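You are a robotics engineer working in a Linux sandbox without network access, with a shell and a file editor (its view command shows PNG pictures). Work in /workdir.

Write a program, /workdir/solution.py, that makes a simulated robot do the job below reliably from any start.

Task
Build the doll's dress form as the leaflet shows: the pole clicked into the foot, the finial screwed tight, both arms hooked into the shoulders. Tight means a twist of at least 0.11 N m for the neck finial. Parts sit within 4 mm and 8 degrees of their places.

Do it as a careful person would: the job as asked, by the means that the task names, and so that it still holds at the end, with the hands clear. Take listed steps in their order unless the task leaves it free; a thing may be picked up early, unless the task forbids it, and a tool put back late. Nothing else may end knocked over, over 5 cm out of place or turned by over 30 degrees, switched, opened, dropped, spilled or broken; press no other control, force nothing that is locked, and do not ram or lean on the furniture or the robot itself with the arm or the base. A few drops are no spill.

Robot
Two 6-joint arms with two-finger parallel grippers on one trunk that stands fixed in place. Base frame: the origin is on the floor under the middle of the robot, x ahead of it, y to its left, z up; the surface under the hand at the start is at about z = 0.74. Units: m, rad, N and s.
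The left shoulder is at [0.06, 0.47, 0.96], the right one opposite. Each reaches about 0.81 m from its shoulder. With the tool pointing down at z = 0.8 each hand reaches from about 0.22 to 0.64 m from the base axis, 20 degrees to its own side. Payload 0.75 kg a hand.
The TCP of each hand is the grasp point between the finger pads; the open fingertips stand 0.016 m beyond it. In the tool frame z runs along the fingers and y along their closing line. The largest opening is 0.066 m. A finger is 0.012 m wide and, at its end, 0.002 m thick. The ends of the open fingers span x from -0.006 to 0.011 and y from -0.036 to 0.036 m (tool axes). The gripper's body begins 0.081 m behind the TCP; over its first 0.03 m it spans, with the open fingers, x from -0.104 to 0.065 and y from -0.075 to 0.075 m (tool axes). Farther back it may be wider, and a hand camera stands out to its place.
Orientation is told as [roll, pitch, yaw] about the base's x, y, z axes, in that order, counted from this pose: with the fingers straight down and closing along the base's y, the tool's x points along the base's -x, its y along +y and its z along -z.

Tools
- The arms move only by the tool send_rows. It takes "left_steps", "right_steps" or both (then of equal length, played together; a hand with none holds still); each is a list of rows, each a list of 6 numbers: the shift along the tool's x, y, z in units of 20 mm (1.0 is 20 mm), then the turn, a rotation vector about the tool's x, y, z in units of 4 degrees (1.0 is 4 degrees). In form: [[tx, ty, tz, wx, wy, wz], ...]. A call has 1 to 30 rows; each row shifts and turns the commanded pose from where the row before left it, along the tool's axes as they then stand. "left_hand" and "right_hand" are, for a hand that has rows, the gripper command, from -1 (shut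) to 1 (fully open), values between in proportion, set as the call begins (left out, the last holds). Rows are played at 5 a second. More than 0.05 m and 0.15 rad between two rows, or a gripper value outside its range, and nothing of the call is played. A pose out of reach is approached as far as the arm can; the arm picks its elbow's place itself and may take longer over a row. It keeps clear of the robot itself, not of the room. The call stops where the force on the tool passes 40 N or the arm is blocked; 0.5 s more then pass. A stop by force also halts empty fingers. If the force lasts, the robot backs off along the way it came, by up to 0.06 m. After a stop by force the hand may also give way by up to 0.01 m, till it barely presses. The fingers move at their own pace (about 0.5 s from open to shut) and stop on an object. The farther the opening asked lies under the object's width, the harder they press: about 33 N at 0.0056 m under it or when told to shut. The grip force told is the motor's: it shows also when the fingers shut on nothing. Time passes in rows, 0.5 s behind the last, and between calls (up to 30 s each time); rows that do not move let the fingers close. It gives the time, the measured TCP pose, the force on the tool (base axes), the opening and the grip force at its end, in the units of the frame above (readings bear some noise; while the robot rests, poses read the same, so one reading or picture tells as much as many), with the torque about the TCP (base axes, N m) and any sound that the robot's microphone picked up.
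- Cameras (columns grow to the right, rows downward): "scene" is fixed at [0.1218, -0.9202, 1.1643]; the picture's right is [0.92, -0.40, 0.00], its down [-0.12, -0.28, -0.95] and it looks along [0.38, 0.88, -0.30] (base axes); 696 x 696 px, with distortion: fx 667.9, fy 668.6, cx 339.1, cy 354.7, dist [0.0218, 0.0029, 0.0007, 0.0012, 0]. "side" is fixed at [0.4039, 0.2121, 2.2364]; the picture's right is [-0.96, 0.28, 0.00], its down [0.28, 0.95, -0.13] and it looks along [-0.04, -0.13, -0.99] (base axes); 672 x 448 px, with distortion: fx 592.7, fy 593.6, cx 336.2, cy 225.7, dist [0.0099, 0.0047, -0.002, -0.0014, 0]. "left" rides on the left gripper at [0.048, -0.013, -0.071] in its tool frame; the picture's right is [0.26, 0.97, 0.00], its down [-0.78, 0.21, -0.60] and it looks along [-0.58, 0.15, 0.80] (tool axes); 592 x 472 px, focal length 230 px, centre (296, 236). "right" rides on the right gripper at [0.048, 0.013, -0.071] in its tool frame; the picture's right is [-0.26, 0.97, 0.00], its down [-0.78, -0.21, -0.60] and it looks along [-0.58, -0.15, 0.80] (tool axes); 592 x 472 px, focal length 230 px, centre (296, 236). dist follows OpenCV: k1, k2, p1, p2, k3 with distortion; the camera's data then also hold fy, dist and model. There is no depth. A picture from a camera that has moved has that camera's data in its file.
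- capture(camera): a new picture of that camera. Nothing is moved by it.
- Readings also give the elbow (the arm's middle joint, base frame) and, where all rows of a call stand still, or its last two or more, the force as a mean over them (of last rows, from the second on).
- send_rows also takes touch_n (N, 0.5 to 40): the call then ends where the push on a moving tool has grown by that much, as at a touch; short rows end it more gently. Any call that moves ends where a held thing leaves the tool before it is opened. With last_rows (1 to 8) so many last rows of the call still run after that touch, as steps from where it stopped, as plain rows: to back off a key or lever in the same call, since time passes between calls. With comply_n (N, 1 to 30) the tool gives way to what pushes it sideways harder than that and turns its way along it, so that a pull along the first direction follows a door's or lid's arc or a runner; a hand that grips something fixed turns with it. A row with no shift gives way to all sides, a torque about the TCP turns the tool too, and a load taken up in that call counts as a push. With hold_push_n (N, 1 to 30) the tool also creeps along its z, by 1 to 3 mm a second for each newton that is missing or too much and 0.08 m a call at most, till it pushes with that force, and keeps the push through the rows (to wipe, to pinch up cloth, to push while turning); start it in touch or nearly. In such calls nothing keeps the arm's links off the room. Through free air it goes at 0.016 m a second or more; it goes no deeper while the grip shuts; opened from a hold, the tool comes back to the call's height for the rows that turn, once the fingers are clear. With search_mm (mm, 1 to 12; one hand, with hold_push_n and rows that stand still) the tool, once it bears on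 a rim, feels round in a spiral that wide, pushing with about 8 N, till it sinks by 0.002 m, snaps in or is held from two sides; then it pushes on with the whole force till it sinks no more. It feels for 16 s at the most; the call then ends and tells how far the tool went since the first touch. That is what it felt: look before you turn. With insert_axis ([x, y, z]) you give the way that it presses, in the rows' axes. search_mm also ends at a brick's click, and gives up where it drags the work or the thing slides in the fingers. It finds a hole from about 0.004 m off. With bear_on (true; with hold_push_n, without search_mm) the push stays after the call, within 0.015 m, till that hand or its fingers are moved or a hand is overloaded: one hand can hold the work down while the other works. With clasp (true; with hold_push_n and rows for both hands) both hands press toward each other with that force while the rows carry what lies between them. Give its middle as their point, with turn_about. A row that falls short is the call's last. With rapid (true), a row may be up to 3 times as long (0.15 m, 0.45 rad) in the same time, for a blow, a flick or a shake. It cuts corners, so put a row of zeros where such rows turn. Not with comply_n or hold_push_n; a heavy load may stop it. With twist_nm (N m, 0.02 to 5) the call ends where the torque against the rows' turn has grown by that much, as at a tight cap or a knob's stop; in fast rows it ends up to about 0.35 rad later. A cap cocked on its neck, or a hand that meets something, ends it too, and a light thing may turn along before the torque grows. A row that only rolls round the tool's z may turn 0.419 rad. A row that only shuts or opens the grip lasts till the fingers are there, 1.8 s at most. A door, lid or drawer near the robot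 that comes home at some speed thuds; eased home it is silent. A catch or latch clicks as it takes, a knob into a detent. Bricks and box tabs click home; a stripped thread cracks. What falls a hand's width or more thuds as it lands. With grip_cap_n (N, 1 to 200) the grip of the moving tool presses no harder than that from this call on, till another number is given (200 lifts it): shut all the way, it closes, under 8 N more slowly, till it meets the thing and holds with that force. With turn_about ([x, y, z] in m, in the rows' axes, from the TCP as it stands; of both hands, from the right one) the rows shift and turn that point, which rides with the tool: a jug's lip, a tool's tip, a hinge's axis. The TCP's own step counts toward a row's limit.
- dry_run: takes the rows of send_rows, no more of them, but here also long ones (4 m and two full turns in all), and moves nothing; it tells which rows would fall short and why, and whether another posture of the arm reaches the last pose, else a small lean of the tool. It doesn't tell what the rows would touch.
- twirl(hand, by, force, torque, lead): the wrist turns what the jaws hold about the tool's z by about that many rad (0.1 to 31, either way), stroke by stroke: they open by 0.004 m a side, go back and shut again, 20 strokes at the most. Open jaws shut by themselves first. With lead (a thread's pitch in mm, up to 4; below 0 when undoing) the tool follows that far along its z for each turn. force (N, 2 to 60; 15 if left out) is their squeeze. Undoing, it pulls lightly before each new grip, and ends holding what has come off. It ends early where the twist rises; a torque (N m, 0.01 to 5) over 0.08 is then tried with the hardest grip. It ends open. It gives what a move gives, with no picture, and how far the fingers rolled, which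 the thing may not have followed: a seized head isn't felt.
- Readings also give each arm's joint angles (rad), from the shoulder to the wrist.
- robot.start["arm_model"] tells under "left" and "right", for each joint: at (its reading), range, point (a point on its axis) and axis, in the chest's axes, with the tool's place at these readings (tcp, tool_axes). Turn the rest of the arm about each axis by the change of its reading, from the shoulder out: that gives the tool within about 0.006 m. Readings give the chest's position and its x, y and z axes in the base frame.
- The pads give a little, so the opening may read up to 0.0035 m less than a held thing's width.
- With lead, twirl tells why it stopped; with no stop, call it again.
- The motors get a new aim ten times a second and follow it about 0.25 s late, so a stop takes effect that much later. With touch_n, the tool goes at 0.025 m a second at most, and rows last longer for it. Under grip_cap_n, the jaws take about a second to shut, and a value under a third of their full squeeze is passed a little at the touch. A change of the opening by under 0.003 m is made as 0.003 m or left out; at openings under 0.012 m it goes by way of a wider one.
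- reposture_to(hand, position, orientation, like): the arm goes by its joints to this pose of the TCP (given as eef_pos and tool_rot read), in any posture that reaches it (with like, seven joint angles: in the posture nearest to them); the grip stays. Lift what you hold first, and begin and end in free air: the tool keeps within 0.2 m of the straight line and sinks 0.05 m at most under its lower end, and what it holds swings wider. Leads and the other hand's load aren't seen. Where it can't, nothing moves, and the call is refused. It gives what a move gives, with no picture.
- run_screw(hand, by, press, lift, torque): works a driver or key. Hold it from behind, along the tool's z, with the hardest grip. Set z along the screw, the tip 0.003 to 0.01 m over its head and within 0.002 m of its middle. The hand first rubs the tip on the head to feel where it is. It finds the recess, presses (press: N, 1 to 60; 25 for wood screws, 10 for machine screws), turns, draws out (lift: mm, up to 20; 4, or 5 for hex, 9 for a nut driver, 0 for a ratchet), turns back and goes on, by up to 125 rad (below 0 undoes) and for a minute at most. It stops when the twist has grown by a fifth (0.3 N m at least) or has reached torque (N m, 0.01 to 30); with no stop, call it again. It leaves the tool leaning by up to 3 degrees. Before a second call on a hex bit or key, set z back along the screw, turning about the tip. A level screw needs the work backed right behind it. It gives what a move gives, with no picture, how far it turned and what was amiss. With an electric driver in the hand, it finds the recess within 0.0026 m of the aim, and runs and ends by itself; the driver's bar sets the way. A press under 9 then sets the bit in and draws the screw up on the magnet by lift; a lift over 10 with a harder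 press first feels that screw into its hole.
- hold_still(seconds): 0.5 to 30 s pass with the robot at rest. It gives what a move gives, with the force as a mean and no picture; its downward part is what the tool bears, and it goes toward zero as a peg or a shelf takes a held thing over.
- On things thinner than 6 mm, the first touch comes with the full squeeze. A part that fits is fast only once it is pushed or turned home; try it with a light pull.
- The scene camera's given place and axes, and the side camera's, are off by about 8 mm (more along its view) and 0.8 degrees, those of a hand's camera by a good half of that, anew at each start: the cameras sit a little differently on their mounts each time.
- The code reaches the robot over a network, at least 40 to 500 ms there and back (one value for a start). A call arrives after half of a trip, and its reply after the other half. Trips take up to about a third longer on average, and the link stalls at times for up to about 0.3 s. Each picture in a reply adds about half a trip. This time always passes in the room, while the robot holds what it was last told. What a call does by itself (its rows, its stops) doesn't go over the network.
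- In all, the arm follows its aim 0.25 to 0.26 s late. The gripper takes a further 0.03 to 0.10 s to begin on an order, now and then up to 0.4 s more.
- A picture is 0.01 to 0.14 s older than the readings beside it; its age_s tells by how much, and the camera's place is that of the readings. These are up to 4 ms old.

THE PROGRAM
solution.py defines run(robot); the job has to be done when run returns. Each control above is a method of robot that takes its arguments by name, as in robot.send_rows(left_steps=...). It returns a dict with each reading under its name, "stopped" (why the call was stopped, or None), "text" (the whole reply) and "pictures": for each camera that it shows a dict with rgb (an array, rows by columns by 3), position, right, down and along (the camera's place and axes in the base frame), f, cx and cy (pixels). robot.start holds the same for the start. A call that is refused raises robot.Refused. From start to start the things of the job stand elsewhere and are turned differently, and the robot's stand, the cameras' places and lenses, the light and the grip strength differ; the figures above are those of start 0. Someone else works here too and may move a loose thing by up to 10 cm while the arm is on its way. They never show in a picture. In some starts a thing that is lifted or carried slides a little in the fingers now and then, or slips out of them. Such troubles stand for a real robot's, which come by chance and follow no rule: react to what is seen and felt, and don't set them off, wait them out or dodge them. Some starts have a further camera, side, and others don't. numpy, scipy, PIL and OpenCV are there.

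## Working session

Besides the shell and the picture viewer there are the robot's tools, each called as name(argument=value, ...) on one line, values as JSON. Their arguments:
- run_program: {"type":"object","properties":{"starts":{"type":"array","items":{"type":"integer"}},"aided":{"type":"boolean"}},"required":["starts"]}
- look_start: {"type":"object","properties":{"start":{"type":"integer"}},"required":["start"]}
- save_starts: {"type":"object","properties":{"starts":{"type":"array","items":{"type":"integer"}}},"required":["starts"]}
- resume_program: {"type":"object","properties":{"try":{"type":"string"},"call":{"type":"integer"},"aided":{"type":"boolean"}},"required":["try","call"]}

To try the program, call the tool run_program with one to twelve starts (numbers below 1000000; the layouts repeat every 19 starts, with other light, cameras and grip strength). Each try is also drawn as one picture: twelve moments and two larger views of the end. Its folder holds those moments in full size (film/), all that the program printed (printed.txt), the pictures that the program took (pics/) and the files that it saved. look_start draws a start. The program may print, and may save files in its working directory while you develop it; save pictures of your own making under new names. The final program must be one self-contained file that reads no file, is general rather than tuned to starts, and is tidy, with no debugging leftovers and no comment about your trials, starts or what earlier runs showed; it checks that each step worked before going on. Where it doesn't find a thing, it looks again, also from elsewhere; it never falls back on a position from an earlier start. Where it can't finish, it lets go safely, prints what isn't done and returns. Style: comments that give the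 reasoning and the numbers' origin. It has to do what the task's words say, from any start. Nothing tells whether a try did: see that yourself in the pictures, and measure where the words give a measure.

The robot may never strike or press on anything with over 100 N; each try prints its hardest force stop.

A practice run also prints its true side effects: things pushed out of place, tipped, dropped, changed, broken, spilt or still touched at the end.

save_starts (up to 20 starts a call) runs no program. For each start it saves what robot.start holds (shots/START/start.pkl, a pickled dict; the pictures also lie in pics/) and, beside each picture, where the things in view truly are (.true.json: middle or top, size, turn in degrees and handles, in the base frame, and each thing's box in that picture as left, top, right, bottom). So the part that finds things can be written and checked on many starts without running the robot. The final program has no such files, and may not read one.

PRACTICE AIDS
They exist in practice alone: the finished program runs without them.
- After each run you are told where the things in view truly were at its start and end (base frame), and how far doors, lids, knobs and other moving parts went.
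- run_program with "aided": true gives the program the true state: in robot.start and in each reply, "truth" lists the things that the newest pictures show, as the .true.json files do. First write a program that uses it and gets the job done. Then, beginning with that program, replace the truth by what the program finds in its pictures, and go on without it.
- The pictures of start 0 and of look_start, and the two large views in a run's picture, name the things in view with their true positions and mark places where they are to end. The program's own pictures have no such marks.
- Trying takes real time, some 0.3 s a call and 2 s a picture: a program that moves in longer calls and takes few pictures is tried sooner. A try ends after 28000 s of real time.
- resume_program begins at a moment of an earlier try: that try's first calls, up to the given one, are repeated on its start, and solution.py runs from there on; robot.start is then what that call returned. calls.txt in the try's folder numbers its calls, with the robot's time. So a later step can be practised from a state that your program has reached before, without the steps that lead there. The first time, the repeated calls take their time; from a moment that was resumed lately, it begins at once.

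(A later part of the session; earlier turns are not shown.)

```bash
cd /workdir/dev; cat src/a_head* src/b_arm* src/e_parts*
```

```text
"""Build the doll's dress form as the leaflet shows."""
import collections
import contextlib
import copy
import functools
import itertools

import cv2
import numpy as np

TABLE = 0.74              # height of the bench, from the task's text
MM = 1e-3
DEG = np.pi / 180
X, Y, Z = np.eye(3)


class Stuck(Exception):
    """A step could not be done."""


class Lost(Stuck):
    """A part is not where it was thought to be."""


# ---------------------------------------------------------------------------
# Poses are 4 x 4 matrices.

def unit(v):
    return v / np.maximum(np.linalg.norm(v, axis=-1, keepdims=True), 1e-12)


def norm(v):
    return float(np.linalg.norm(v))


def rot(vector):
    return cv2.Rodrigues(np.asarray(vector, float))[0]


def rotvec(R):
    return cv2.Rodrigues(np.ascontiguousarray(R[:3, :3]))[0].ravel()


def pose(p=(0, 0, 0), R=np.eye(3)):
    T = np.eye(4)
    T[:3, :3], T[:3, 3] = R, p
    return T


def inv(T):
    return pose(-T[:3, :3].T @ T[:3, 3], T[:3, :3].T)


def apply(T, points):
    return np.asarray(points) @ T[:3, :3].T + T[:3, 3]


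def moved(T, shift=(0, 0, 0), turn=(0, 0, 0)):
    """T shifted, and turned about its own origin, both in the outer frame's axes."""
    return pose(T[:3, 3] + shift, rot(turn) @ T[:3, :3])


def offset(T, goal):
    """The shift and the turn that `moved` needs to take T to the goal."""
    return np.r_[goal[:3, 3] - T[:3, 3], rotvec(goal[:3, :3] @ T[:3, :3].T)]


def apart(T, U):
    """The distance between two poses, with turns counted at 0.2 m, the length of a hand."""
    return norm(offset(T, U) * np.repeat([1, 0.2], 3))


def wrap(angle, period=2 * np.pi):
    return (angle + period / 2) % period - period / 2


def heading(v):
    return float(np.arctan2(v[1], v[0]))


def level(azimuth):
    return np.array([np.cos(azimuth), np.sin(azimuth), 0.0])


DOWN = np.diag([-1.0, 1.0, -1.0])      # the tool's axes at roll = pitch = yaw = 0


def hand_pose(p, azimuth, tilt):
    """Fingers down, then tipped by `tilt` toward `azimuth`; the closing line stays level."""
    return pose(p, rot(azimuth * Z) @ rot(-tilt * Y) @ DOWN)


# ---------------------------------------------------------------------------
# The arms

JOINTS = [0, 1, 3, 4, 5, 6]            # the third of the seven readings is always zero
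LINK_TO_TOOL = np.array([[0, 0, 1.0], [0, 1, 0], [-1, 0, 0]])


class Arm:
    """Kinematics of one arm, and what is known of its state.

    `bias` (added to the joint readings) and `mount` (the camera on the tool) are
    found from the pictures, see Calibration.
    """

    # Fitted to where moves end: by how much (rad) a joint sags per metre of the hand's lever,
    # and by how much it trails its command, without load and per metre of that lever.
    SAG = np.array([0, 52, 26, 78, 22, 0]) * 1e-3
    FRICTION, GEAR_FRICTION = np.array([[2, 2, 6.5, 2.5, 2.5, 1.5], [0, 39, 0, 0, 0, 0]]) * 1e-3
    STIFFNESS = np.array([100, 240, 450, 60, 200, 10])   # N m per rad, from readings while pressing

    def __init__(self, name, start):
        self.name = name
        self.side = 1 if name == "right" else -1      # the left arm is the right one's mirror image
        model = start["arm_model"][name]
        points = np.array(model["point"]) + np.round(start["chest position"], 3)
        tcp = np.array(model["tcp"]) + np.round(start["chest position"], 3)
        self.shoulder = points[1]
        upper = points[3] - points[1]
        self.lengths = norm(upper), norm(points[5] - points[3]), norm(tcp - points[5])
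        self.crank = np.arccos(upper[2] / norm(upper)) - model["at"][1]
        self.limits = np.array(model["range"])[JOINTS]
        self.q = np.array(model["at"])[JOINTS]
        self.command = self.fk(self.q)
        self.told_mount = inv(self.command) @ camera_pose(start["pictures"][name])
        self.mount = self.told_mount
        self.bias = np.zeros(6)
        self.droop = np.zeros(6)                      # what `lead` leaves over, learnt from where moves end
        self.held = None
        self.mat_colour = None
        self.read(start)

    def frames(self, q):
        """The tool's pose, and a point on each joint's axis with that axis."""
        upper, fore, tool = self.lengths
        base = rot(self.side * q[0] * Z)
        forearm = base @ rot((q[1] + q[2] - np.pi / 2) * Y)
        rolled = forearm @ rot(self.side * q[3] * X)
        hand = rolled @ rot(q[4] * Y) @ rot(self.side * q[5] * X)
        elbow = self.shoulder + upper * base @ [np.sin(q[1] + self.crank), 0, np.cos(q[1] + self.crank)]
        wrist = elbow + fore * forearm[:, 0]
        points = np.array([self.shoulder, self.shoulder, elbow, wrist, wrist, wrist])
        axes = np.array([self.side * Z, base[:, 1], base[:, 1], self.side * forearm[:, 0],
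                         rolled[:, 1], self.side * hand[:, 0]])
        return pose(wrist + tool * hand[:, 0], hand @ LINK_TO_TOOL), points, axes

    def fk(self, q):
        return self.frames(q)[0]

    def jacobian(self, q, point=(0, 0, 0)):
        """How a point of the tool (tool axes) shifts, and the tool turns, with the joints."""
        T, points, axes = self.frames(q)
        return np.r_[np.cross(axes, apply(T, point) - points).T, axes.T]

    def ik(self, T):
        """Joint angles with the elbow up and the wrist bent down, or None if out of reach."""
        upper, fore, tool = self.lengths
        v = T[:3, 3] - tool * T[:3, 2] - self.shoulder
        r = norm(v)
        if not 0.1 < r < upper + fore:
            return None
        lean = np.arccos(v[2] / r) - np.arccos((upper ** 2 + r ** 2 - fore ** 2) / (2 * upper * r))
        bend = np.arccos((r ** 2 - upper ** 2 - fore ** 2) / (2 * upper * fore))
        forearm = rot(heading(v) * Z) @ rot((lean + bend - np.pi / 2) * Y)
        W = forearm.T @ T[:3, :3] @ LINK_TO_TOOL.T
        return np.array([self.side * heading(v), lean - self.crank, bend + self.crank,
                         self.side * np.arctan2(W[1, 0], -W[2, 0]), np.arccos(np.clip(W[0, 0], -1, 1)),
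                         self.side * np.arctan2(W[0, 1], W[0, 2])])

    def ease(self, T):
        """How far (rad) the posture for T is from a joint's end, a stretched elbow or a straight wrist."""
        q = self.ik(T)
        if q is None:
            return -1.0
        ends = np.minimum(q - self.bias - self.limits[:, 0], self.limits[:, 1] - q + self.bias)
        return min(ends.min(), q[2] - self.crank - 0.2, q[4] - 0.15, 2.5 - abs(q[3]))

    def lead(self, q, way=0):
        """The command that lets the joints rest at the readings q, when they last went this way (-1 to 1 each)."""
        lever = self.jacobian(q, -0.1 * Z)[2]
        return self.fk(q + self.droop + self.SAG * lever + way * (self.FRICTION + self.GEAR_FRICTION * np.abs(lever)))

    def read(self, reply):
        """Take over a reply. The TCP's position is told finer than the joint angles, so it refines them."""
        q = np.array(reply[self.name + "_joint angles"])[JOINTS]
        J = self.jacobian(q)[:3]
        miss = np.array(reply[self.name + "_eef_pos"]) - self.fk(q)[:3, 3]
        self.q = q + J.T @ np.linalg.solve(J @ J.T + 0.01 * np.eye(3), miss)
        self.gap = reply[self.name + "_finger_gap"]
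        self.force = np.array(reply[self.name + "_force"])

    @property
    def tool(self):
        """Where the tool truly is."""
        return self.fk(self.q + self.bias)

    def release(self):
        """Note that the held part is free now, where the hand has it."""
        part, self.held = self.held, None
        part.pose = self.tool @ part.pose
        return part

    def outward(self, point):
        return heading(point - self.shoulder)


def camera_pose(picture):
    U, _, V = np.linalg.svd(np.c_[picture["right"], picture["down"], picture["along"]])
    return pose(picture["position"], U @ V)


# ---------------------------------------------------------------------------
# The kit. Sizes (mm) were measured in close pictures. Each part's z runs up the finished
# form from the middle of its underside, and its x along its longer width.

def square(z, x=0, half=(5.2, 5.2)):
    return rings((z, *half), sides=4, at=(x, 0, 0))


class Part:
    def __init__(self, name, colour, shape, period, grip_height, width, sides, ups=(Z,), flip=0, end=(0, 0, 0)):
        self.name, self.colour, self.shape = name, colour, shape
        self.turns = [pose(R=rot(a * DEG * Z)) for a in range(0, 360, period)]      # which leave it the same
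        self.grip_point, self.width = grip_height * MM * Z, width * MM
        self.sides = sides                               # the azimuths (degrees) from which a hand may take it
        self.period, self.flip = period, flip            # flipped, the hand has its camera toward the part's top
        self.middle = (shape.points.min(0) + shape.points.max(0)) / 2 * Z
        self.height = shape.points[:, 2].max()
        self.flat = self.height < 0.65 * self.width      # it can be drawn along by its top without tipping
        self.rests = [self.resting(unit(np.array(up, float))) for up in ups]
        self.end = np.array(end) * MM                    # its point that goes in first
        self.seat = None                                 # where it is to go, in the foot's frame
        self.source = None                               # where it was last picked up
        self.pose = None                                 # where it lies, or its pose in the hand that holds it

    def resting(self, up):
        """Its pose on a floor at z = 0 with this side up and its middle over the origin."""
        axis = np.cross(up, Z)
        T = pose(R=rot(np.arccos(up[2]) * (unit(axis) if norm(axis) else X)))
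        return moved(T, -apply(T, self.middle) * (1, 1, 0) - apply(T, self.shape.points)[:, 2].min() * Z)


def kit():
    def block(name, colour, period, grip_height, *profile, slots=()):
        top = profile[-1][0]
        holes = [square(top)] + [square(top, x, (2.8, 5.85)) for x in slots]
        width = 2 * np.interp(grip_height, [ring[0] for ring in profile], [ring[-1] for ring in profile])
        sides = range(0, 360, 180 if period == 180 else 15)      # ovals fit the jaws only crosswise
        return Part(name, colour, Shape([rings(*profile)], holes), period, grip_height, width, sides)

    ball = [(22.3 - 10.7 * np.cos(a), 10.7 * np.sin(a)) for a in np.linspace(0.5, 3.05, 9)]
    finial = Shape([rings((0, 16), (8.6, 16), (13.7, 6)), rings(*ball, sides=16)])
    pole = Part("pole", "white", Shape([rings((0, 3.6), (3.5, 5), (240, 5), (244, 3.2), sides=4),
                                        rings((19, 11.8), (23, 11.8)), rings((244, 2.8), (257.5, 2.8), sides=16)]),
                90, 120, 10, (0, 90, 180, 270), [X])
    pole.rests.append(moved(pole.rests[0], 5.2 * MM * Z))        # on its cradles
    arm = Shape([rings((0, 3), (1.5, 5.6), (4, 7.6), (8, 8.5), (53, 11.2), (96, 12), (108, 9.2), (110, 7.7), (112, 4.9),
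                       sides=32),
                 boxes((112, -4, 38, -5, 5), (115, -4, 38, -5, 5)), boxes((96, 34, 38, -5, 5), (112, 34, 38, -5, 5))])
    lying = [(-0.12, 1, 0.03), (-0.12, -1, 0.03)]        # on its taper, with the hook's tip drooping
    return [block("foot", "iron", 90, 22, (0, 61.8), (6.9, 61.8), (10.6, 50), (20, 21.9), (27.8, 17.1)),
            pole,
            block("sleeve", "brown", 90, 36, (0, 11.9), (3.8, 14.2), (46.2, 14.2), (50, 11.9)),
            block("hip", "pink", 180, 25, (0, 40.3, 25.5), (4.3, 44.2, 27.9), (14.1, 46, 29), (30, 43.6, 27.4),
                  (46, 36.9, 23.2)),
            block("lower disc", "brown", 180, 4, (0, 36.4, 22.9), (8.9, 36.4, 22.9)),
            block("waist", "pink", 180, 14, (0, 36, 22.7), (28, 36, 22.7)),
            block("upper disc", "brown", 180, 4, (0, 36.4, 22.9), (8.9, 36.4, 22.9)),
            block("chest", "pink", 180, 23, (0, 37.2, 23.3), (31, 46.3, 29.3), (36, 46, 29.1)),
            block("shoulder", "pink", 180, 10, (0, 46.3, 29.1), (8.1, 46.8, 29.4), (16.3, 43.3, 27.2),
                  (20.2, 33.6, 20.9), slots=(-26.1, 26.1)),
            block("neck", "pink", 90, 12, (0, 19), (24, 16)),
            Part("finial", "brown", finial, 15, 4, 32, range(0, 360, 15)),
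            Part("first arm", "pink", arm, 360, 44, 21.4, (90, 270), lying, np.pi, (36, 0, 96)),
            Part("second arm", "pink", arm, 360, 44, 21.4, (90, 270), lying, np.pi, (36, 0, 96))]
```

```bash
cd /workdir/dev; cat src/g_move* src/h_room* src/i_search*
```

```text
# ---------------------------------------------------------------------------
# Moving the hands

OPEN = 0.066


def line(arm, start, goal, pace):
    """Joint angles along a straight way, or None if it leaves the arm's reach."""
    step = offset(start, goal)
    n = int(max(norm(step[:3]) / pace, norm(step[3:]) / (4 * pace))) + 1
    path = [arm.ik(moved(start, k * step[:3], k * step[3:])) for k in np.arange(1, n + 1) / n]
    return None if any(q is None for q in path) else path


def arc(arm, start, goal, pace):
    """Joint angles straight from one posture to another, easing off and in."""
    a, b = arm.ik(start), arm.ik(goal)
    n = int(1.3 * max(norm(goal[:3, 3] - start[:3, 3]) / pace, np.abs(b - a).max() / (4 * pace))) + 1
    t = np.arange(1, n + 1) / n
    return list(a + np.outer(t - np.sin(2 * np.pi * t) / (4 * np.pi), b - a))


def backed(T, distance):
    return moved(T, -distance * T[:3, 2])


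class Body:
    """Both arms, moved in terms of where their tools truly are."""

    def __init__(self, robot):
        self.robot = robot
        self.left, self.right = self.arms = [Arm(name, robot.start) for name in ("left", "right")]
        self.calibration = Calibration(self.arms)
        self.reply, self.sounds = robot.start, ""
        for arm in self.arms:
            self.regain(arm)

    def other(self, arm):
        return self.left if arm is self.right else self.right

    def hear(self, reply):
        self.reply = reply
        self.sounds += str(reply.get("heard", ""))
        for arm in self.arms:
            arm.read(reply)

    def picture(self, arm):
        return self.robot.capture(camera=arm.name)["pictures"][arm.name]

    def look(self, arm):
        """A new view, placed by the arm's own readings: their error then cancels for what that arm does."""
        return View(self.picture(arm), arm.tool @ arm.mount, arm, self.arms)

    def send(self, arm, commands, gap=None, **options):
        """Lead the commanded pose through `commands`. False if the robot stopped on the way."""
        if gap is not None:
            options[arm.name + "_hand"] = float(np.clip(2 * gap / OPEN - 1, -1, 1))
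        commands = collections.deque(commands)
        while commands:
            rows, T = [], arm.command
            while commands and len(rows) < 30:
                step = offset(T, commands[0])
                roll = np.abs(np.r_[step[:3], np.cross(step[3:], T[:3, 2])]).max() < 1e-8
                n = int(max(norm(step[:3]) / 0.048, norm(step[3:]) / (0.41 if roll else 0.145))) + 1     # a row's limits
                rows.append((np.r_[step[:3] @ T[:3, :3] / 0.02, step[3:] @ T[:3, :3] / (4 * DEG)] / n).round(6).tolist())
                T = commands.popleft() if n == 1 else moved(T, step[:3] / n, step[3:] / n)
            reply = self.robot.send_rows(**{arm.name + "_steps": rows}, **options)
            self.hear(reply)
            arm.command = T
            for hand in self.arms:
                if reply["stopped"] or hand.name + " hand out of reach" in reply["text"]:
                    self.regain(hand)
            for hand in self.arms:
                if hand.held and hand.gap < 0.3 * hand.held.width:
                    raise Lost("the %s slipped out of the fingers" % hand.release().name)
            if reply["stopped"]:
                return False
        return True

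    def regain(self, arm):
        """Name the commanded pose anew. Rows count from it, and it is unknown at the start and after a stop."""
        T = arm.lead(arm.q)
        M = T[:3, :3] @ DOWN
        angles = [np.arctan2(M[2, 1], M[2, 2]), -np.arcsin(M[2, 0]), np.arctan2(M[1, 0], M[0, 0])]
        try:
            self.hear(self.robot.reposture_to(hand=arm.name, position=T[:3, 3].tolist(),
                                              orientation=[float(a) for a in angles],
                                              like=np.insert(arm.q, 2, 0).tolist()))
        except self.robot.Refused:
            T = arm.fk(arm.q)
        arm.command = T

    def follow(self, arm, path, free=True, **options):
        """Take the joints along `path`, each one's command leading by its friction."""
        commands, way, mark = [], np.zeros(6), arm.q + arm.bias
        for q in path:
            going = np.abs(q - mark) > 1e-3
            way, mark = np.where(going, np.sign(q - mark), way), np.where(going, q, mark)
            commands.append(arm.lead(q - arm.bias, way))
        # Shoulder and elbow would creep on under their lead, so most of it is taken off once they are there.
        rest = arm.lead(path[-1] - arm.bias, way * (1, 0.3, 0.3, 1, 1, 1))
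        done = self.send(arm, commands + [commands[-1]] * 2 + [rest], **options)
        if free and not done:
            raise Stuck("the %s hand was stopped on its way" % arm.name)
        if free:
            arm.droop = np.clip(0.9 * arm.droop + 0.3 * (path[-1] - arm.bias - arm.q) * np.abs(way), -0.01, 0.01)
        return done

    def press(self, arm, force, point):
        """Change the command so that a point of the tool, which bears on something, pushes with this force."""
        torque = arm.jacobian(arm.q, point)[:3].T @ (force + arm.force)
        return self.send(arm, [arm.fk(arm.ik(arm.command) + 0.7 * torque / arm.STIFFNESS)] * 2)

    def glide(self, arm, goal, pace=0.02, **options):
        path = line(arm, arm.tool, goal, pace)
        if path is None:
            raise Stuck("a pose is out of reach")
        return self.follow(arm, path, **options)

    def trim(self, arm, goal, point=np.zeros(3), across=0.8 * MM, up=2.5 * MM, turn=1 * DEG, tries=5):
        """Bring a point of the tool to its place at `goal` within these tolerances."""
        for left in range(tries, -1, -1):
            miss = offset(arm.tool @ pose(point), goal @ pose(point))
            if norm(miss[:2]) < across and abs(miss[2]) < up and norm(miss[3:]) < turn:
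                return True
            if left:
                # The shoulder sticks most and does little but lift, so it stays out while the height will do.
                used = [0, 2, 3, 4, 5] if abs(miss[2]) < up else list(range(6))
                weight = 1 / np.r_[across, across, 2 * up, [turn] * 3]
                q = arm.q + arm.bias
                q[used] += np.linalg.lstsq(arm.jacobian(q, point)[:, used] * weight[:, None], miss * weight)[0]
                self.follow(arm, [q])
        return False

    def grip(self, arm, gap, force=200):
        self.send(arm, [arm.command] * (2 if force == 200 else 5), gap, grip_cap_n=force)

    def roll(self, arm, angle, step=0.4, **options):
        """Turn the last joint alone, which keeps the tool's axis exactly where it is."""
        turns = np.linspace(0, angle, 2 + int(abs(angle) / step))[1:]
        return self.send(arm, [arm.command @ pose(R=rot(a * Z)) for a in turns], **options)


# ---------------------------------------------------------------------------
# The bench: what lies where, and ways through it

FOREARM = 0.045           # half the thickness of forearm and wrist


class Bench(Body):
    def __init__(self, robot):
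        super().__init__(robot)
        self.parts = kit()
        self.foot, self.pole, *self.blocks, self.finial = self.parts[:-2]
        self.waist, self.shoulder, self.doll_arms = self.blocks[3], self.blocks[6], self.parts[-2:]
        self.built = {self.foot: np.eye(4)}              # the form so far, in the foot's frame
        self.furnishing = None

    def home(self, arm):
        return hand_pose((0.33, -0.3 * arm.side, 0.98), 25 * DEG * arm.side, 15 * DEG)

    def place_of(self, part):
        if part in self.built:
            return None if self.foot.pose is None else self.foot.pose @ self.built[part]
        return next((arm.tool @ part.pose for arm in self.arms if arm.held is part), part.pose)

    def things(self, but=()):
        return [(part, T) for part in self.parts if part not in but and (T := self.place_of(part)) is not None]

    def solids(self, but=()):
        return np.concatenate([NO_SOLIDS] + [carried(T, part.shape.solids) for part, T in self.things(but)])

    def obstacles(self, but=()):
        """Points on all that the hands must keep off."""
        fixed = self.furnishing.points if self.furnishing else np.zeros((0, 3))
        return np.concatenate([apply(T, part.shape.points) for part, T in self.things(but)] + [fixed])

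    def arm_points(self, arm, T):
        elbow, wrist = arm.frames(arm.ik(T))[1][2:4]
        forearm = np.linspace(elbow, wrist, 10)[:, None] + FOREARM * np.r_[np.eye(3), -np.eye(3)]
        return np.r_[apply(T, hand_shape(round(arm.gap / MM)).points), forearm.reshape(-1, 3)]

    def clearance(self, arm, poses, points, gap, load=None, tips=True, floor=True):
        """The least room that an arm, with a `load` (shape, pose in the tool), has at these poses.

        The fingers are known and placed best, so their room counts threefold.
        """
        shape = hand_shape(round(gap / MM), tips)
        if load:
            shape = Shape(parts=[(shape, np.eye(4)), load])
        room, wall = 0.1, self.furnishing.wall if self.furnishing else np.inf
        for T in poses:
            if arm.ik(T) is None:
                return -1.0
            own, near = apply(T, shape.points), apply(inv(T), points)
            near = near[((near > shape.points.min(0) - abs(room)) & (near < shape.points.max(0) + abs(room))).all(1)]
            elbow, wrist = arm.frames(arm.ik(T))[1][2:4]
            share = np.clip((points - elbow) @ (wrist - elbow) / arm.lengths[1] ** 2, 0, 1)
            room = min(room, own[:, 2].min() - TRAY * floor, wall - max(own[:, 1].max(), wrist[1] + FOREARM),
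                       np.maximum(own[:, 0] - 0.18, own[:, 2] - 0.84).min(),         # the robot's own stand
                       np.linalg.norm(points - elbow - np.outer(share, wrist - elbow), axis=1).min(initial=1) - FOREARM,
                       distance(shape.solids[6:], near).min(initial=1),
                       3 * distance(shape.solids[:6], near).min(initial=1))
        return room

    def travel(self, arm, goal, gap=None, may_ask=True):
        """Go to a pose through free air, by way of poses above and behind its ends if need be.

        With `may_ask`, the other hand is sent out of the way where it hinders.
        """
        if arm.ik(goal) is None:
            raise Stuck("a pose is out of reach")
        other, start = self.other(arm), arm.tool
        load = arm.held and (arm.held.shape, arm.held.pose)
        if may_ask and self.clearance(arm, [goal], self.arm_points(other, other.tool), OPEN, load, floor=False) < 0.02:
            self.park(other)
        points = np.r_[self.obstacles([arm.held]), self.arm_points(other, other.tool)]

        def room(poses):
            return self.clearance(arm, poses, points, max(arm.gap, gap or 0), load)

        def ways_out(T):
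            return [[]] + [[via] for via in (moved(T, 0.06 * Z), backed(T, 0.07), backed(moved(T, 0.07 * Z), 0.08),
                                             moved(T, 0.08 * level(arm.outward(T[:3, 3]) + np.pi)))
                           if arm.ease(via) > 0 and room([via]) > 0.015]

        need, best = min(0.02, 0.8 * room([start]), 0.8 * room([goal])), (-np.inf, None)
        routes = [[start] + a + middle + b + [goal] for middle in ([], [self.home(arm)])
                  for a in ways_out(start) for b in ways_out(goal)]
        for route in sorted(routes, key=len):
            legs = list(zip(route, route[1:]))
            least = room([arm.fk(q) for leg in legs for q in arc(arm, *leg, 0.025)])
            best = max(best, (least, legs), key=lambda b: b[0])
            if least >= need:
                break
        if best[0] < 0.5 * need and may_ask:
            self.park(other)
            return self.travel(arm, goal, gap, False)
        if best[0] < min(need, 0.003):
            raise Stuck("no free way for the %s hand" % arm.name)
        return self.follow(arm, [q for leg in best[1] for q in arc(arm, *leg, 0.04)], gap=gap)

    def park(self, arm):
        if apart(arm.tool, self.home(arm)) > 0.02:
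            self.travel(arm, self.home(arm), may_ask=False)

    def aimed(self, arm, target, azimuth, elevation, reach):
        """The pose from which the camera sees `target` clear above the fingertips."""
        T = hand_pose((0, 0, 0), azimuth, 75 * DEG - elevation)
        sight = level(azimuth) * np.cos(elevation) - Z * np.sin(elevation)
        return moved(T, target - reach * sight - (T @ arm.mount)[:3, 3])

    def watch(self, arm, target, elevation, azimuth=None, reach=0.16, busy=(), anew=False):
        """Bring this hand's camera to bear on a point, out of the way of the other hand at the poses `busy`.

        With `anew` it looks from another side than it does now.
        """
        if arm.held:
            raise Stuck("the %s hand is not free" % arm.name)
        other = self.other(arm)
        points = np.concatenate([self.obstacles()] + [self.arm_points(other, T) for T in [other.tool, *busy]])
        azimuth = arm.outward(target) if azimuth is None else azimuth
        options = sorted(itertools.product((0, -20, 20, -40, 40, -60, 60), (0, 15, -15, 30), (0, 2, 4, 7, 11)),
                         key=lambda o: abs(o[0]) / 10 + abs(o[1]) / 5 + o[2])
        for turn, rise, further in options:
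            T = self.aimed(arm, target, azimuth + turn * DEG, elevation + rise * DEG, reach + further * 0.01)
            if anew and T[:3, 1] @ arm.tool[:3, 1] > np.cos(35 * DEG):
                continue
            if arm.ease(T) > 0.1 and self.clearance(arm, [T], points, OPEN) > 0.025:
                if apart(arm.tool, T) > 0.015 or arm.gap < 0.06:
                    self.travel(arm, T, OPEN, may_ask=False)
                return
        raise Stuck("no place to look from")


# ---------------------------------------------------------------------------
# Keeping track of the parts

# Poses (x, y, z, azimuth, tilt) from which the left hand, and mirrored the right, sees its half of the bench.
# They also bend the wrist in different ways, which the calibration needs.
SURVEY = [(.44, .22, .98, 10, 0), (.42, .38, .95, 20, -20), (.3, .45, .92, 10, 25), (.24, .3, .99, 0, -5),
          (.33, .16, .9, -70, 20), (.4, .16, .9, -40, -15)]


class Watcher(Bench):
    def survey(self):
        """Look the whole bench over with both hands, and find all that is not built in yet."""
        shots = []
        if not self.furnishing:
            shots = [(arm, self.robot.start["pictures"][arm.name], self.robot.start) for arm in self.arms]
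            for arm, picture, _ in shots:
                self.calibration.locate(arm, picture)
        for arm in self.arms:
            for x, y, z, azimuth, tilt in SURVEY:
                T = hand_pose((x, -y * arm.side, z), -azimuth * DEG * arm.side, tilt * DEG)
                if self.clearance(arm, [T], self.obstacles(), OPEN) > 0.03:
                    self.travel(arm, T, OPEN)
                    shots.append((arm, self.picture(arm), self.reply))
                    self.calibration.locate(arm, shots[-1][1])
            self.park(arm)
        now, views = self.reply, []
        for arm, picture, then in shots:                 # once more, now that the calibration has settled
            self.hear(then)
            views.append(View(picture, self.calibration.locate(arm, picture), arm, self.arms))
        self.hear(now)
        if min(map(self.calibration.count, self.arms)) < 5:
            raise Stuck("the mat's ruling is not to be seen")
        self.furnishing = self.furnishing or Furnishing(views)
        self.spot([part for part in self.parts if part not in self.built or self.pole not in self.built], views)

    def spot(self, parts, views):
        find(parts, views, self.furnishing, self.solids(parts))

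    def search(self, part):
        """Find a loose part again: around its last place, and failing that all over the bench."""
        if part.pose is not None:
            place, views = apply(part.pose, part.middle) * (1, 1, 0) + TRAY * Z, []
            arm = min(self.arms, key=lambda arm: norm(place - arm.shoulder))
            self.park(self.other(arm))
            for turn, elevation in ((-35, 60), (0, 80), (35, 60)):
                with contextlib.suppress(Stuck):
                    self.watch(arm, place, elevation * DEG, arm.outward(place) + turn * DEG, 0.26)
                    views.append(self.look(arm))
            part.pose = None
            if len(views) > 1:
                self.spot([part], views)
        if part.pose is None:
            self.survey()
        if part.pose is None:
            raise Stuck("the %s is nowhere to be seen" % part.name)

    def refit(self, part, views):
        """Better the pose of a part that lies on the bench."""
        T, support = fit_resting(part, part.pose, views, 3 * MM, 4 * DEG, self.solids([part]))
        if support < 0.5:
            raise Lost("the %s has moved" % part.name)
        part.pose = T

    def refit_form(self, views, shift=1.5 * MM, turn=STILL, turns=(0,), datum=None):
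        """Better the pose of the form, by all of it or by one part, trying it turned by each of `turns`."""
        parts, fits = [datum] if datum else list(self.built), []
        shape = Shape(parts=[(part.shape, self.built[part]) for part in parts])
        if all(part.period != 180 for part in parts):    # only the oval blocks show how it is turned
            turn, turns = STILL, (0,)
        for wide in shift, 3 * shift:
            fits += [fit(shape, moved(self.foot.pose, turn=a * Z), views, [wide, wide, 1 * MM, STILL, STILL, turn],
                         solids=self.solids(parts)) for a in turns]
            T, support = max(fits, key=lambda f: f[1])
            if support > 0.45:
                break
        if support < 0.35:
            raise Lost("the form has moved")
        self.foot.pose = T

    def seated(self, part, seat, views):
        """Whether the views show the part at this place of the form, within the task's 4 mm and 8 degrees."""
        T = self.foot.pose @ seat
        # Its lower edge is left out, since the top of the block below would pass for it.
        seen, support = fit(part.shape.above(1 * MM), T, views, [1.5 * MM] * 3 + [1.5 * DEG] * 2 + [3 * DEG],
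                            part.middle, solids=self.solids([part]))
        miss = offset(T @ pose(part.middle), seen @ pose(part.middle))
        return support > 0.32 and norm(miss[:3]) < 4 * MM and norm(miss[3:]) < 8 * DEG
```

```bash
cd /workdir/dev; cat src/j_hand*; cat exp/dbg.py
```

```text
# ---------------------------------------------------------------------------
# Taking parts up and letting them go

PAD, TIPS = 9 * MM, 16.5 * MM      # so far beyond the TCP the pads bear and the fingers end
HOVER = 0.06 * Z
AROUND = np.arange(0, 360, 30) * DEG


# A way for a part: its poses as it comes in and as it is let go, how good that is (0 to 1), and its seat in the form.
Way = collections.namedtuple("Way", "entry end merit seat", defaults=(1, None))
# Its worth is the least ease of the arm on that way, less for want of room, for a wide swing and by the way's merit.
Plan = collections.namedtuple("Plan", "worth arm grasp way gap", defaults=(0, None, None, None, None))
POOR, GOOD = 0.06, 0.15


def grasps(part, place):
    """Poses of the tool, in the part's frame, in which it can take the part lying at that place."""
    floor = apply(place, part.shape.points)[:, 2].min()
    body = hand_shape(round(part.width / MM)).solids[6:]
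    for azimuth, tilt in itertools.product(part.sides, range(0, 91, 5)):
        T = backed(hand_pose(part.grip_point, azimuth * DEG, tilt * DEG), PAD) @ pose(R=rot(part.flip * Z))
        lowest = apply(place @ T, FINGER[-1])[:, 2].min()
        T = moved(T, max(0, floor + 1.5 * MM - lowest) * place[2, :3])           # the tips stay above the floor
        if (place @ T)[2, 2] < -0.2 and distance(body, apply(inv(T), part.shape.points)).min() > 0.015:
            yield T


def giving(way, grasp):
    """The tool's poses as it brings a part along this way and draws back."""
    poses = [moved(way.entry @ grasp, k * (way.end - way.entry)[:3, 3]) for k in (1, 0.6, 0.3, 0)]
    return poses + [backed(poses[0], 0.05)]


def finger_room(T, gap, points):
    near = apply(inv(T), points[np.linalg.norm(points - T[:3, 3], axis=1) < 0.15])
    return distance(hand_shape(round(gap / MM)).solids[:6], near).min(initial=1)


class Handler(Watcher):
    def opening(self, part):
        return min(OPEN, part.width + 0.02)

    def plan(self, part, place, ways):
        """The best hand, grasp and way for a part that lies at this place."""
        options, best = [], Plan()
        for arm, grasp in itertools.product(self.arms, list(grasps(part, place))):
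            T = place @ grasp
            ease = min(arm.ease(T), arm.ease(moved(T, HOVER)), 0.5)
            for way in ways if ease > 0 else ():
                least = min(ease, arm.ease(way.entry @ grasp), arm.ease(way.end @ grasp))
                if least > 0:
                    swing = np.abs(arm.ik(T) - arm.ik(way.entry @ grasp)).max()
                    options.append(Plan(way.merit * least / (1 + swing ** 2 / 10), arm, grasp, way))
        points = self.obstacles([part])
        for worth, arm, grasp, way, _ in sorted(options, key=lambda plan: -plan.worth):
            if worth <= best.worth:
                break
            # The fingers open less where little room is. They are wedges, so grazing a rim does no harm.
            for gap in self.opening(part), part.width + 7 * MM:
                tips = finger_room(place @ grasp, gap, points)
                if tips > 10 * MM:
                    break
            worth *= min(1, (tips + 6 * MM) / 0.012)
            taking = [moved(place @ grasp, k * HOVER) for k in (0, 0.5)]
            for poses, width in (giving(way, grasp), part.width + 6 * MM), (taking, gap):
                if worth > best.worth:
                    worth *= min(1, self.clearance(arm, poses, points, width, tips=False) / 0.012)
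            if worth > best.worth:
                best = Plan(worth, arm, grasp, way, gap)
        return best

    def free_places(self, part, like):
        """Poses, in no order, in which the part could lie on the bench as it does at `like`, with room around it."""
        random, cells = np.random.default_rng(0), np.argwhere(self.furnishing.area)
        points, rest = self.obstacles([part]), max(part.rests, key=lambda rest: rest[2, :3] @ like[2, :3])
        for x, y in random.permutation(cells)[:1500]:
            T = pose(SPACE[x, y, 0] * (1, 1, 0) + self.furnishing.floor[x, y] * Z, rot(random.uniform(0, 2 * np.pi) * Z))
            T = T @ rest
            if (any(0.3 < norm(T[:3, 3] - arm.shoulder) < 0.6 for arm in self.arms)
                    and all(map(self.furnishing.bears, apply(T, part.shape.points[::5])))
                    and distance(part.shape.solids, apply(inv(T), points)).min() > 0.015):
                yield T

    def pull_clear(self, part):
        """Draw a flat block away from what it lies against, with the shut fingertips in its hole."""
        points, outline = self.obstacles([part]), apply(part.pose, part.shape.points)

        def room(shift):
            return np.linalg.norm((outline + shift)[:, None, :2] - points[:, :2], axis=2).min()

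        def hold(azimuth):                               # leaning, so that a corner of the tips drops in
            return backed(hand_pose(apply(part.pose, (part.height - 0.005) * Z), azimuth, 20 * DEG), TIPS)

        def worth(arm, azimuth):
            poses = [moved(hold(azimuth), step) for step in (HOVER, 0, shift, shift + HOVER)]
            return min(*map(arm.ease, poses), 10 * self.clearance(arm, poses, points, 0, tips=False))

        shift = max((0.025 * level(a) for a in AROUND), key=lambda s: room(s / 2) + room(s))
        arm, azimuth = max(itertools.product(self.arms, AROUND), key=lambda option: worth(*option))
        self.travel(arm, moved(hold(azimuth), HOVER), OPEN)
        self.refit(part, [self.look(arm)])
        T = hold(azimuth)
        self.glide(arm, moved(T, 0.015 * Z), 0.012, gap=0)
        self.trim(arm, moved(T, 0.012 * Z), TIPS * Z, turn=2 * DEG)
        self.glide(arm, T, 0.004, free=False)
        self.glide(arm, moved(T, shift + 0.6 * (arm.tool - T)[2, 3] * Z), 0.004, free=False)      # hardly pressing
        self.glide(arm, moved(arm.tool, HOVER), 0.015)
        part.pose = moved(part.pose, 0.7 * shift)
        self.search(part)

    def prepare(self, part, ways):
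        """Plan a part's way. Where it lies ill for that, it is first drawn clear or laid down elsewhere."""
        points = self.obstacles([part])
        if part.flat and all(finger_room(part.pose @ grasp, part.width + 7 * MM, points) < 1.5 * MM
                             for grasp in grasps(part, part.pose)):
            self.pull_clear(part)
        direct = self.plan(part, part.pose, ways)
        if direct.worth > POOR:
            return direct
        worth, first = 1.5 * direct.worth, None
        for T in itertools.islice(self.free_places(part, part.pose), 80):
            onward = self.plan(part, T, ways)
            if onward.worth > worth:
                there = self.plan(part, part.pose, [Way(moved(T, HOVER), T)])
                if there.worth > worth:
                    worth, first = min(onward.worth, there.worth), there
            if worth > GOOD:
                break
        if first:
            self.pick(part, first)
            self.put(first.arm, first.way.end)
            direct = self.plan(part, part.pose, ways)
        if not direct.worth:
            raise Stuck("no hand can bring the %s to its place" % part.name)
        return direct

    def pick(self, part, plan):
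        arm, grasp = plan.arm, plan.grasp
        self.travel(arm, moved(part.pose @ grasp, HOVER), plan.gap)
        self.refit(part, [self.look(arm)])               # someone may have moved it meanwhile
        goal = part.pose @ grasp
        self.glide(arm, moved(goal, HOVER * 0.6))
        self.trim(arm, moved(goal, HOVER * 0.6), across=1 * MM, up=5 * MM, turn=2 * DEG)
        self.glide(arm, moved(goal, 3 * MM * Z), 0.008, free=False)
        if (arm.tool - goal)[2, 3] > 7 * MM or arm.force[2] > 15:       # a finger has landed on something
            if part.flat:
                self.glide(arm, moved(goal, HOVER), 0.015)
                self.pull_clear(part)
            raise Lost("the fingers do not get round the %s" % part.name)
        self.trim(arm, goal, across=1 * MM, up=1 * MM)
        self.grip(arm, 0)
        if abs(arm.gap + 2 * MM - part.width) > 4 * MM:  # the pads give by about 2 mm
            raise Lost("the %s was missed" % part.name)
        arm.held, part.source, part.pose = part, part.pose, inv(arm.tool) @ part.pose
        self.glide(arm, moved(goal, HOVER), 0.015)

    def let_go(self, arm, gap=None):
        part = arm.release()
        self.grip(arm, gap or self.opening(part))

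    def put(self, arm, place):
        """Lay a held part on the bench."""
        part = arm.held
        self.travel(arm, moved(place, HOVER) @ inv(part.pose))
        self.check_hold(arm, self.look(arm))
        self.glide(arm, moved(place, 4 * MM * Z) @ inv(part.pose), 0.012)
        self.glide(arm, place @ inv(part.pose), 0.004, free=False)
        self.let_go(arm)
        part.pose = pose(np.r_[part.pose[:2, 3], place[2, 3]], place[:3, :3])
        self.glide(arm, moved(arm.tool, HOVER), 0.015)

    def put_back(self, arm):
        """Lay a held part where it came from, or else anywhere that the hand can set it as it holds it."""
        part, points = arm.held, self.obstacles([arm.held])
        for T in itertools.chain([part.source], self.free_places(part, part.source)):
            poses = [moved(T, k * HOVER) @ inv(part.pose) for k in (0, 1)]
            if min(map(arm.ease, poses)) > 0.03 and self.clearance(arm, poses, points, arm.gap, tips=False) > 5 * MM:
                return self.put(arm, T)
        raise Stuck("there is no place to put the %s down" % part.name)

    def refit_held(self, arm, views, slack):
        """Better the pose of a held part. It can slide along the pads and swing about their closing line."""
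        part = arm.held
        closing = np.abs(part.pose[1, :3]) ** 2
        spread = slack * np.r_[2 - closing, 1.5 + 2 * closing] * np.repeat([MM, DEG], 3)
        return fit(part.shape, part.pose, views, spread, part.grip_point, arm, self.solids([part]))

    def check_hold(self, arm, view):
        """See how far a part has slid in the fingers. False if it doesn't show there."""
        T, support = max((self.refit_held(arm, [view], slack) for slack in (1, 2, 4)), key=lambda f: f[1])
        if support > 0.4:
            arm.held.pose = T
        return support > 0.4

    def compare(self, arm, datum=None, step_aside=None):
        """See a held part and the form from both hands, and better where each is against the other.

        `step_aside` takes the other hand to a second place to look from, which tells depth.
        """
        own, far, part = self.look(arm), [self.look(self.other(arm))], arm.held
        if not self.check_hold(arm, own):
            raise Lost("the %s has shifted in the fingers" % part.name)
        if step_aside:
            with contextlib.suppress(Stuck):
                step_aside()
                far.append(self.look(self.other(arm)))
        # The arms' readings disagree by a few millimetres, so the far views are set right by the part itself.
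        place = arm.tool @ part.pose
        seen, _ = fit(part.shape, place, far, [2 * MM] * 3 + [STILL] * 3, solids=self.solids([part]))
        for view in far:
            view.camera = moved(view.camera, (place - seen)[:3, 3])
        part.pose, _ = self.refit_held(arm, [own] + far, 0.7)
        self.refit_form([own] + far, turn=2 * DEG if datum else STILL, datum=datum)


# ---- dev only
import pickle,os,sys,time,traceback,copy
np.set_printoptions(precision=1,suppress=True,linewidth=200)
class Tap:
    def __init__(s,robot): s.r=robot;s.start=robot.start;s.Refused=robot.Refused;s.n=0;s.calls=[];s.truth=robot.start.get('truth');s.t=0;s.tag='';s.pic=None;s.moves=[];s.shots=[];s.fits=[]
    def __getattr__(s,k):
        if k.startswith('_'): raise AttributeError(k)
        def f(**a):
            s.n+=1;r=getattr(s.r,k)(**a)
            if r.get('truth'): s.truth=r['truth']
            if k=='capture': s.pic=r['pictures'][a['camera']]
            s.t=r.get('time_s',s.t)
            if r.get('stopped'): say('STOPPED',r['stopped'])
            for l in r.get('text','').split('\n'):
                if not l.startswith(('left_','right_','chest','time_s','left joints','right joints','stop','the commanded')) and l.strip() and k not in('capture','dry_run'): say(l[:300])
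            s.calls.append((k,a,{x:y if x!='pictures' else {c:{u:v for u,v in p.items() if u!='rgb'} for c,p in y.items()} for x,y in r.items() if x!='truth'}));return r
        return f
TAP=None
_follow,_look,_fit=Body.follow,Body.look,fit
def follow(s,arm,path,**k):
    q0=arm.q.copy();d,f=arm.droop.copy(),0;ok=_follow(s,arm,path,**k)
    TAP.moves.append(dict(n=TAP.n,arm=arm.name,q0=q0,q=arm.q.copy(),goal=path[-1]-arm.bias,droop=d,friction=f,force=arm.force,k=k,rows=len(path),gap=arm.gap,tag=TAP.tag,e=offset(arm.fk(path[-1]),arm.tool)));return ok
def look(s,arm,*a,**k):
    n=len(s.calibration.sights);v=_look(s,arm,*a,**k);v.i=len(TAP.shots)
    TAP.shots.append(dict(TAP.pic,cam=arm.name,tag=TAP.tag,T=v.camera,grid=len(s.calibration.sights)>n,q={a.name:a.q.copy() for a in s.arms},tool={a.name:a.tool for a in s.arms},gap={a.name:a.gap for a in s.arms},mount=arm.mount,truth=TAP.truth,n=TAP.n));return v
def fit(shape,T,views,spread,pivot=np.zeros(3),held_by=None,solids=NO_SOLIDS,**k):
    out=_fit(shape,T,views,spread,pivot,held_by,solids,**k)
    if not QUIET and sys._getframe(2).f_code.co_name!='find': TAP.fits.append(dict(n=TAP.n,tag=TAP.tag,support=out[1],step=offset(T,out[0]),T=out[0],T0=T,spread=spread,pivot=pivot,held=held_by and held_by.name,shape=getattr(shape,'name','form'),views=[(getattr(v,'i',-1),edge_points(shape,v.tools[held_by]@out[0] if held_by else out[0],v,solids,pivot)[0].astype(np.float32)) for v in views]))
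    return out
QUIET=False
Body.follow,Body.look=follow,look
def scene(tag='',cam='scene'):
    TAP.capture(camera=cam);TAP.shots.append(dict(TAP.pic,cam=cam,tag=tag,truth=TAP.truth,n=TAP.n))
def save(s):
    pickle.dump(dict(moves=TAP.moves,shots=TAP.shots,fits=TAP.fits,start=TAP.start,calls=TAP.calls,x=s.calibration.x,arms={a.name:dict(bias=a.bias,mount=a.mount) for a in s.arms}),open('log.pkl','wb'))
class _P(pickle.Pickler):
    def persistent_id(s,o):
        if isinstance(o,type) and o.__name__ in('Arm','Part','Shape','Calibration','View','Furnishing'): return o.__name__
        if o is TAP: return 'TAP'
    def reducer_override(s,o):
        if type(o).__name__ in('Arm','Part','Shape','Calibration','View','Furnishing'):
            import copyreg
            return copyreg._reconstructor,(type(o),object,None),o.__dict__
        return NotImplemented
class _U(pickle.Unpickler):
    def persistent_load(s,k): return TAP if k=='TAP' else globals()[k]
def keep(s,name,**extra):
    d=dict(s.__dict__);d.pop('survey',0);d['look_on']=None;d['reply']={k:v for k,v in s.reply.items() if k not in('pictures','truth')}
    with open(f'ck_{name}.pkl','wb') as f: _P(f).dump((d,extra,{k:v for k,v in TAP.start.items() if k!='pictures'},TAP.n,TAP.truth))
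    say('CK',name)
def begin(robot,cls,path=None):
    global TAP
    TAP=Tap(robot)
    if path is None: b=cls(TAP);extra={}
    else:
        import glob
        d,extra,TAP.start,TAP.n,TAP.truth=_U(open(glob.glob('/workdir/runs/%s*/ck_%s.pkl'%path if '_' not in path[0] else '/workdir/runs/%s/ck_%s.pkl'%path)[0],'rb')).load()
        b=cls.__new__(cls);b.__dict__.update(d)
        for p,new in zip(b.parts,kit()): new.pose,new.seat,new.source=p.pose,getattr(p,'seat',None),getattr(p,'source',None);p.__dict__.update(new.__dict__)
    b.__dict__.update(extra.pop('_set',{}))
    for p in b.parts: p.shape.name=p.name
    return b,extra
NAMES={'foot':'dress form foot','pole':'square pole','sleeve':'pole sleeve','hip':'hip block','lower disc':'waist disc','upper disc':'waist disc','waist':'waist block','chest':'chest block','shoulder':'shoulder block','neck':'neck block','finial':'neck finial','first arm':'padded arm','second arm':'padded arm'}
def things(truth=None):
    truth=truth or TAP.truth;d={}
    for x in (truth['things'] if isinstance(truth,dict) else truth): d.setdefault(x['name'],[]).append(x)
    return d
def tr(name): return ' '.join('%s y%.0f t%.0f'%(x['centre'],x['yaw'],x['tilt']) for x in things().get(NAMES[name],[]))
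def from_truth(b,only=None):
    D=things()
    for p in b.parts:
        if only and p not in only: continue
        x=D[NAMES[p.name]][-1 if p.name in('upper disc','second arm') else 0];c=np.array(x['centre'])
        if p.name=='pole': p.pose=pose(c-[.129,0,0],rot([0,np.pi/2,0]))
        elif 'arm' in p.name: p.pose=pose(c+[-.0575,-.0125,-.001],rot([0,88*DEG,0])@rot(np.pi/2*Z))
        else: p.pose=pose(c-[0,0,x['size'][2]/2],rot(x['yaw']*DEG*Z))
def err(arm,T): return np.round(offset(T,arm.tool)*1e3,1)
def show(T): return '%s r%s'%((T[:3,3]*1e3).round(1),(rotvec(T)/DEG).round(1))

def say(*a):
    t=' '.join(map(str,a));open('dbg.txt','a').write('[%d %.0f] %s\n'%(TAP.n,TAP.t,t))
def spy(cls,name,after=None,before=None):
    f=getattr(cls,name)
    @functools.wraps(f)
    def g(s,*a,**k):
        if before: before(s,*a,**k)
        r=f(s,*a,**k)
        if after: after(s,r,*a,**k)
        return r
    setattr(cls,name,g)
def rel(b,arm):
    p=arm.held;T=inv(b.place(p.seat))@arm.tool@p.pose
    return '%s r%s'%((apply(T,p.end)-p.end)*1e3,rotvec(T)/DEG)
def instrument():
    def tag(n):
        def f(s,p): TAP.tag=p.name;say('==',n,p.name)
        return f
    def done(n):
        def f(s,r,p):
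            s.doubted=None;keep(s,n+'_'+p.name.split()[0]);say('done',TAP.truth and tr(p.name),'| foot',TAP.truth and tr('foot'),show(s.foot.pose))
        return f
    for n in('stand_pole','click_pole','thread','cap','tighten','hook'): spy(Job,n,done(n),tag(n))
    spy(Job,'prepare',lambda s,r,p,w:say('plan',r.arm.name,'w %.2f'%r.worth,'tilt %.0f'%(np.arccos(-r.grasp[2,2])/DEG),'az %.0f %.0f'%(heading((p.pose@r.grasp)[:3,2])/DEG,heading((r.way.entry@r.grasp)[:3,2])/DEG),'drop %.0f'%((r.way.end-s.place(r.way.seat))[2,3]*1e3)))
    spy(Job,'pull_clear',None,lambda s,p:say('pull',p.name,show(p.pose),TAP.truth and tr(p.name)))
    spy(Job,'put',None,lambda s,a,T:say('put',a.held.name,show(T)))
    spy(Job,'pick',lambda s,r,p,a:say('picked gap %.1f'%(a.arm.gap*1e3),'from %.0f'%(a.gap*1e3)))
    spy(Job,'compare',lambda s,r,a,*x:say('compare',rel(s,a),'sup',np.round([f['support']*100 for f in TAP.fits[-6:]]),'F',a.force))
    spy(Job,'trim',lambda s,r,a,*x,**k:a.held and say('trim',r,rel(s,a)))
    spy(Job,'leave',None,lambda s,a,*x:say('leave',rel(s,a),'F',a.force))
    spy(Job,'seated',lambda s,r,p,*x:say('seated',p.name,r,'%.2f'%TAP.fits[-1]['support'],TAP.fits[-1]['step']*1e3))
    spy(Job,'press',lambda s,r,a,f,p:say('press',f[2],a.force,s.sounds))
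    spy(Job,'roll',lambda s,r,a,x,*y,**k:(x>0 or a.gap>.05) and say('roll %.2f'%x,r,'q6 %.2f'%s.left.q[5],'tq',s.reply['left_torque'][2],'gap',s.left.gap))
    spy(Job,'turn_form',lambda s,r,*a:say('turned',show(s.foot.pose),TAP.truth and tr('shoulder'),TAP.truth and tr('foot')))
    spy(Job,'search',lambda s,r,p:say('search',p.name,show(p.pose),TAP.truth and tr(p.name)))
    spy(Job,'survey',lambda s,r:say('survey missing',[p.name for p in s.parts if p.pose is None],len(s.calibration.sights)))
    spy(Job,'free_hands',None,lambda s:say('free_hands',(str(sys.exc_info()[1]),' '.join(f.name+':'+str(f.lineno) for f in traceback.extract_tb(sys.exc_info()[2]) if f.name!='g')) if sys.exc_info()[0] else ''))
NT=[];MAXT=3
def dev(robot,path=None,fix=None):
    instrument();b,_=begin(robot,Job,path)
    def limit(s):
        if sys.exc_info()[0]:
            NT.append(0)
            if len(NT)>MAXT: scene('end');raise KeyError('enough')
    spy(Job,'free_hands',None,limit)
    try:
        if path: b.survey=lambda:b.__dict__.pop('survey')
        if fix: fix(b)
        b.build();b.free_hands()
    except BaseException as e: say(traceback.format_exc(-3));print(repr(e))
    print('left:',len(b.steps_left()),[p.name for _,p in b.steps_left()[:1]]);save(b)
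```

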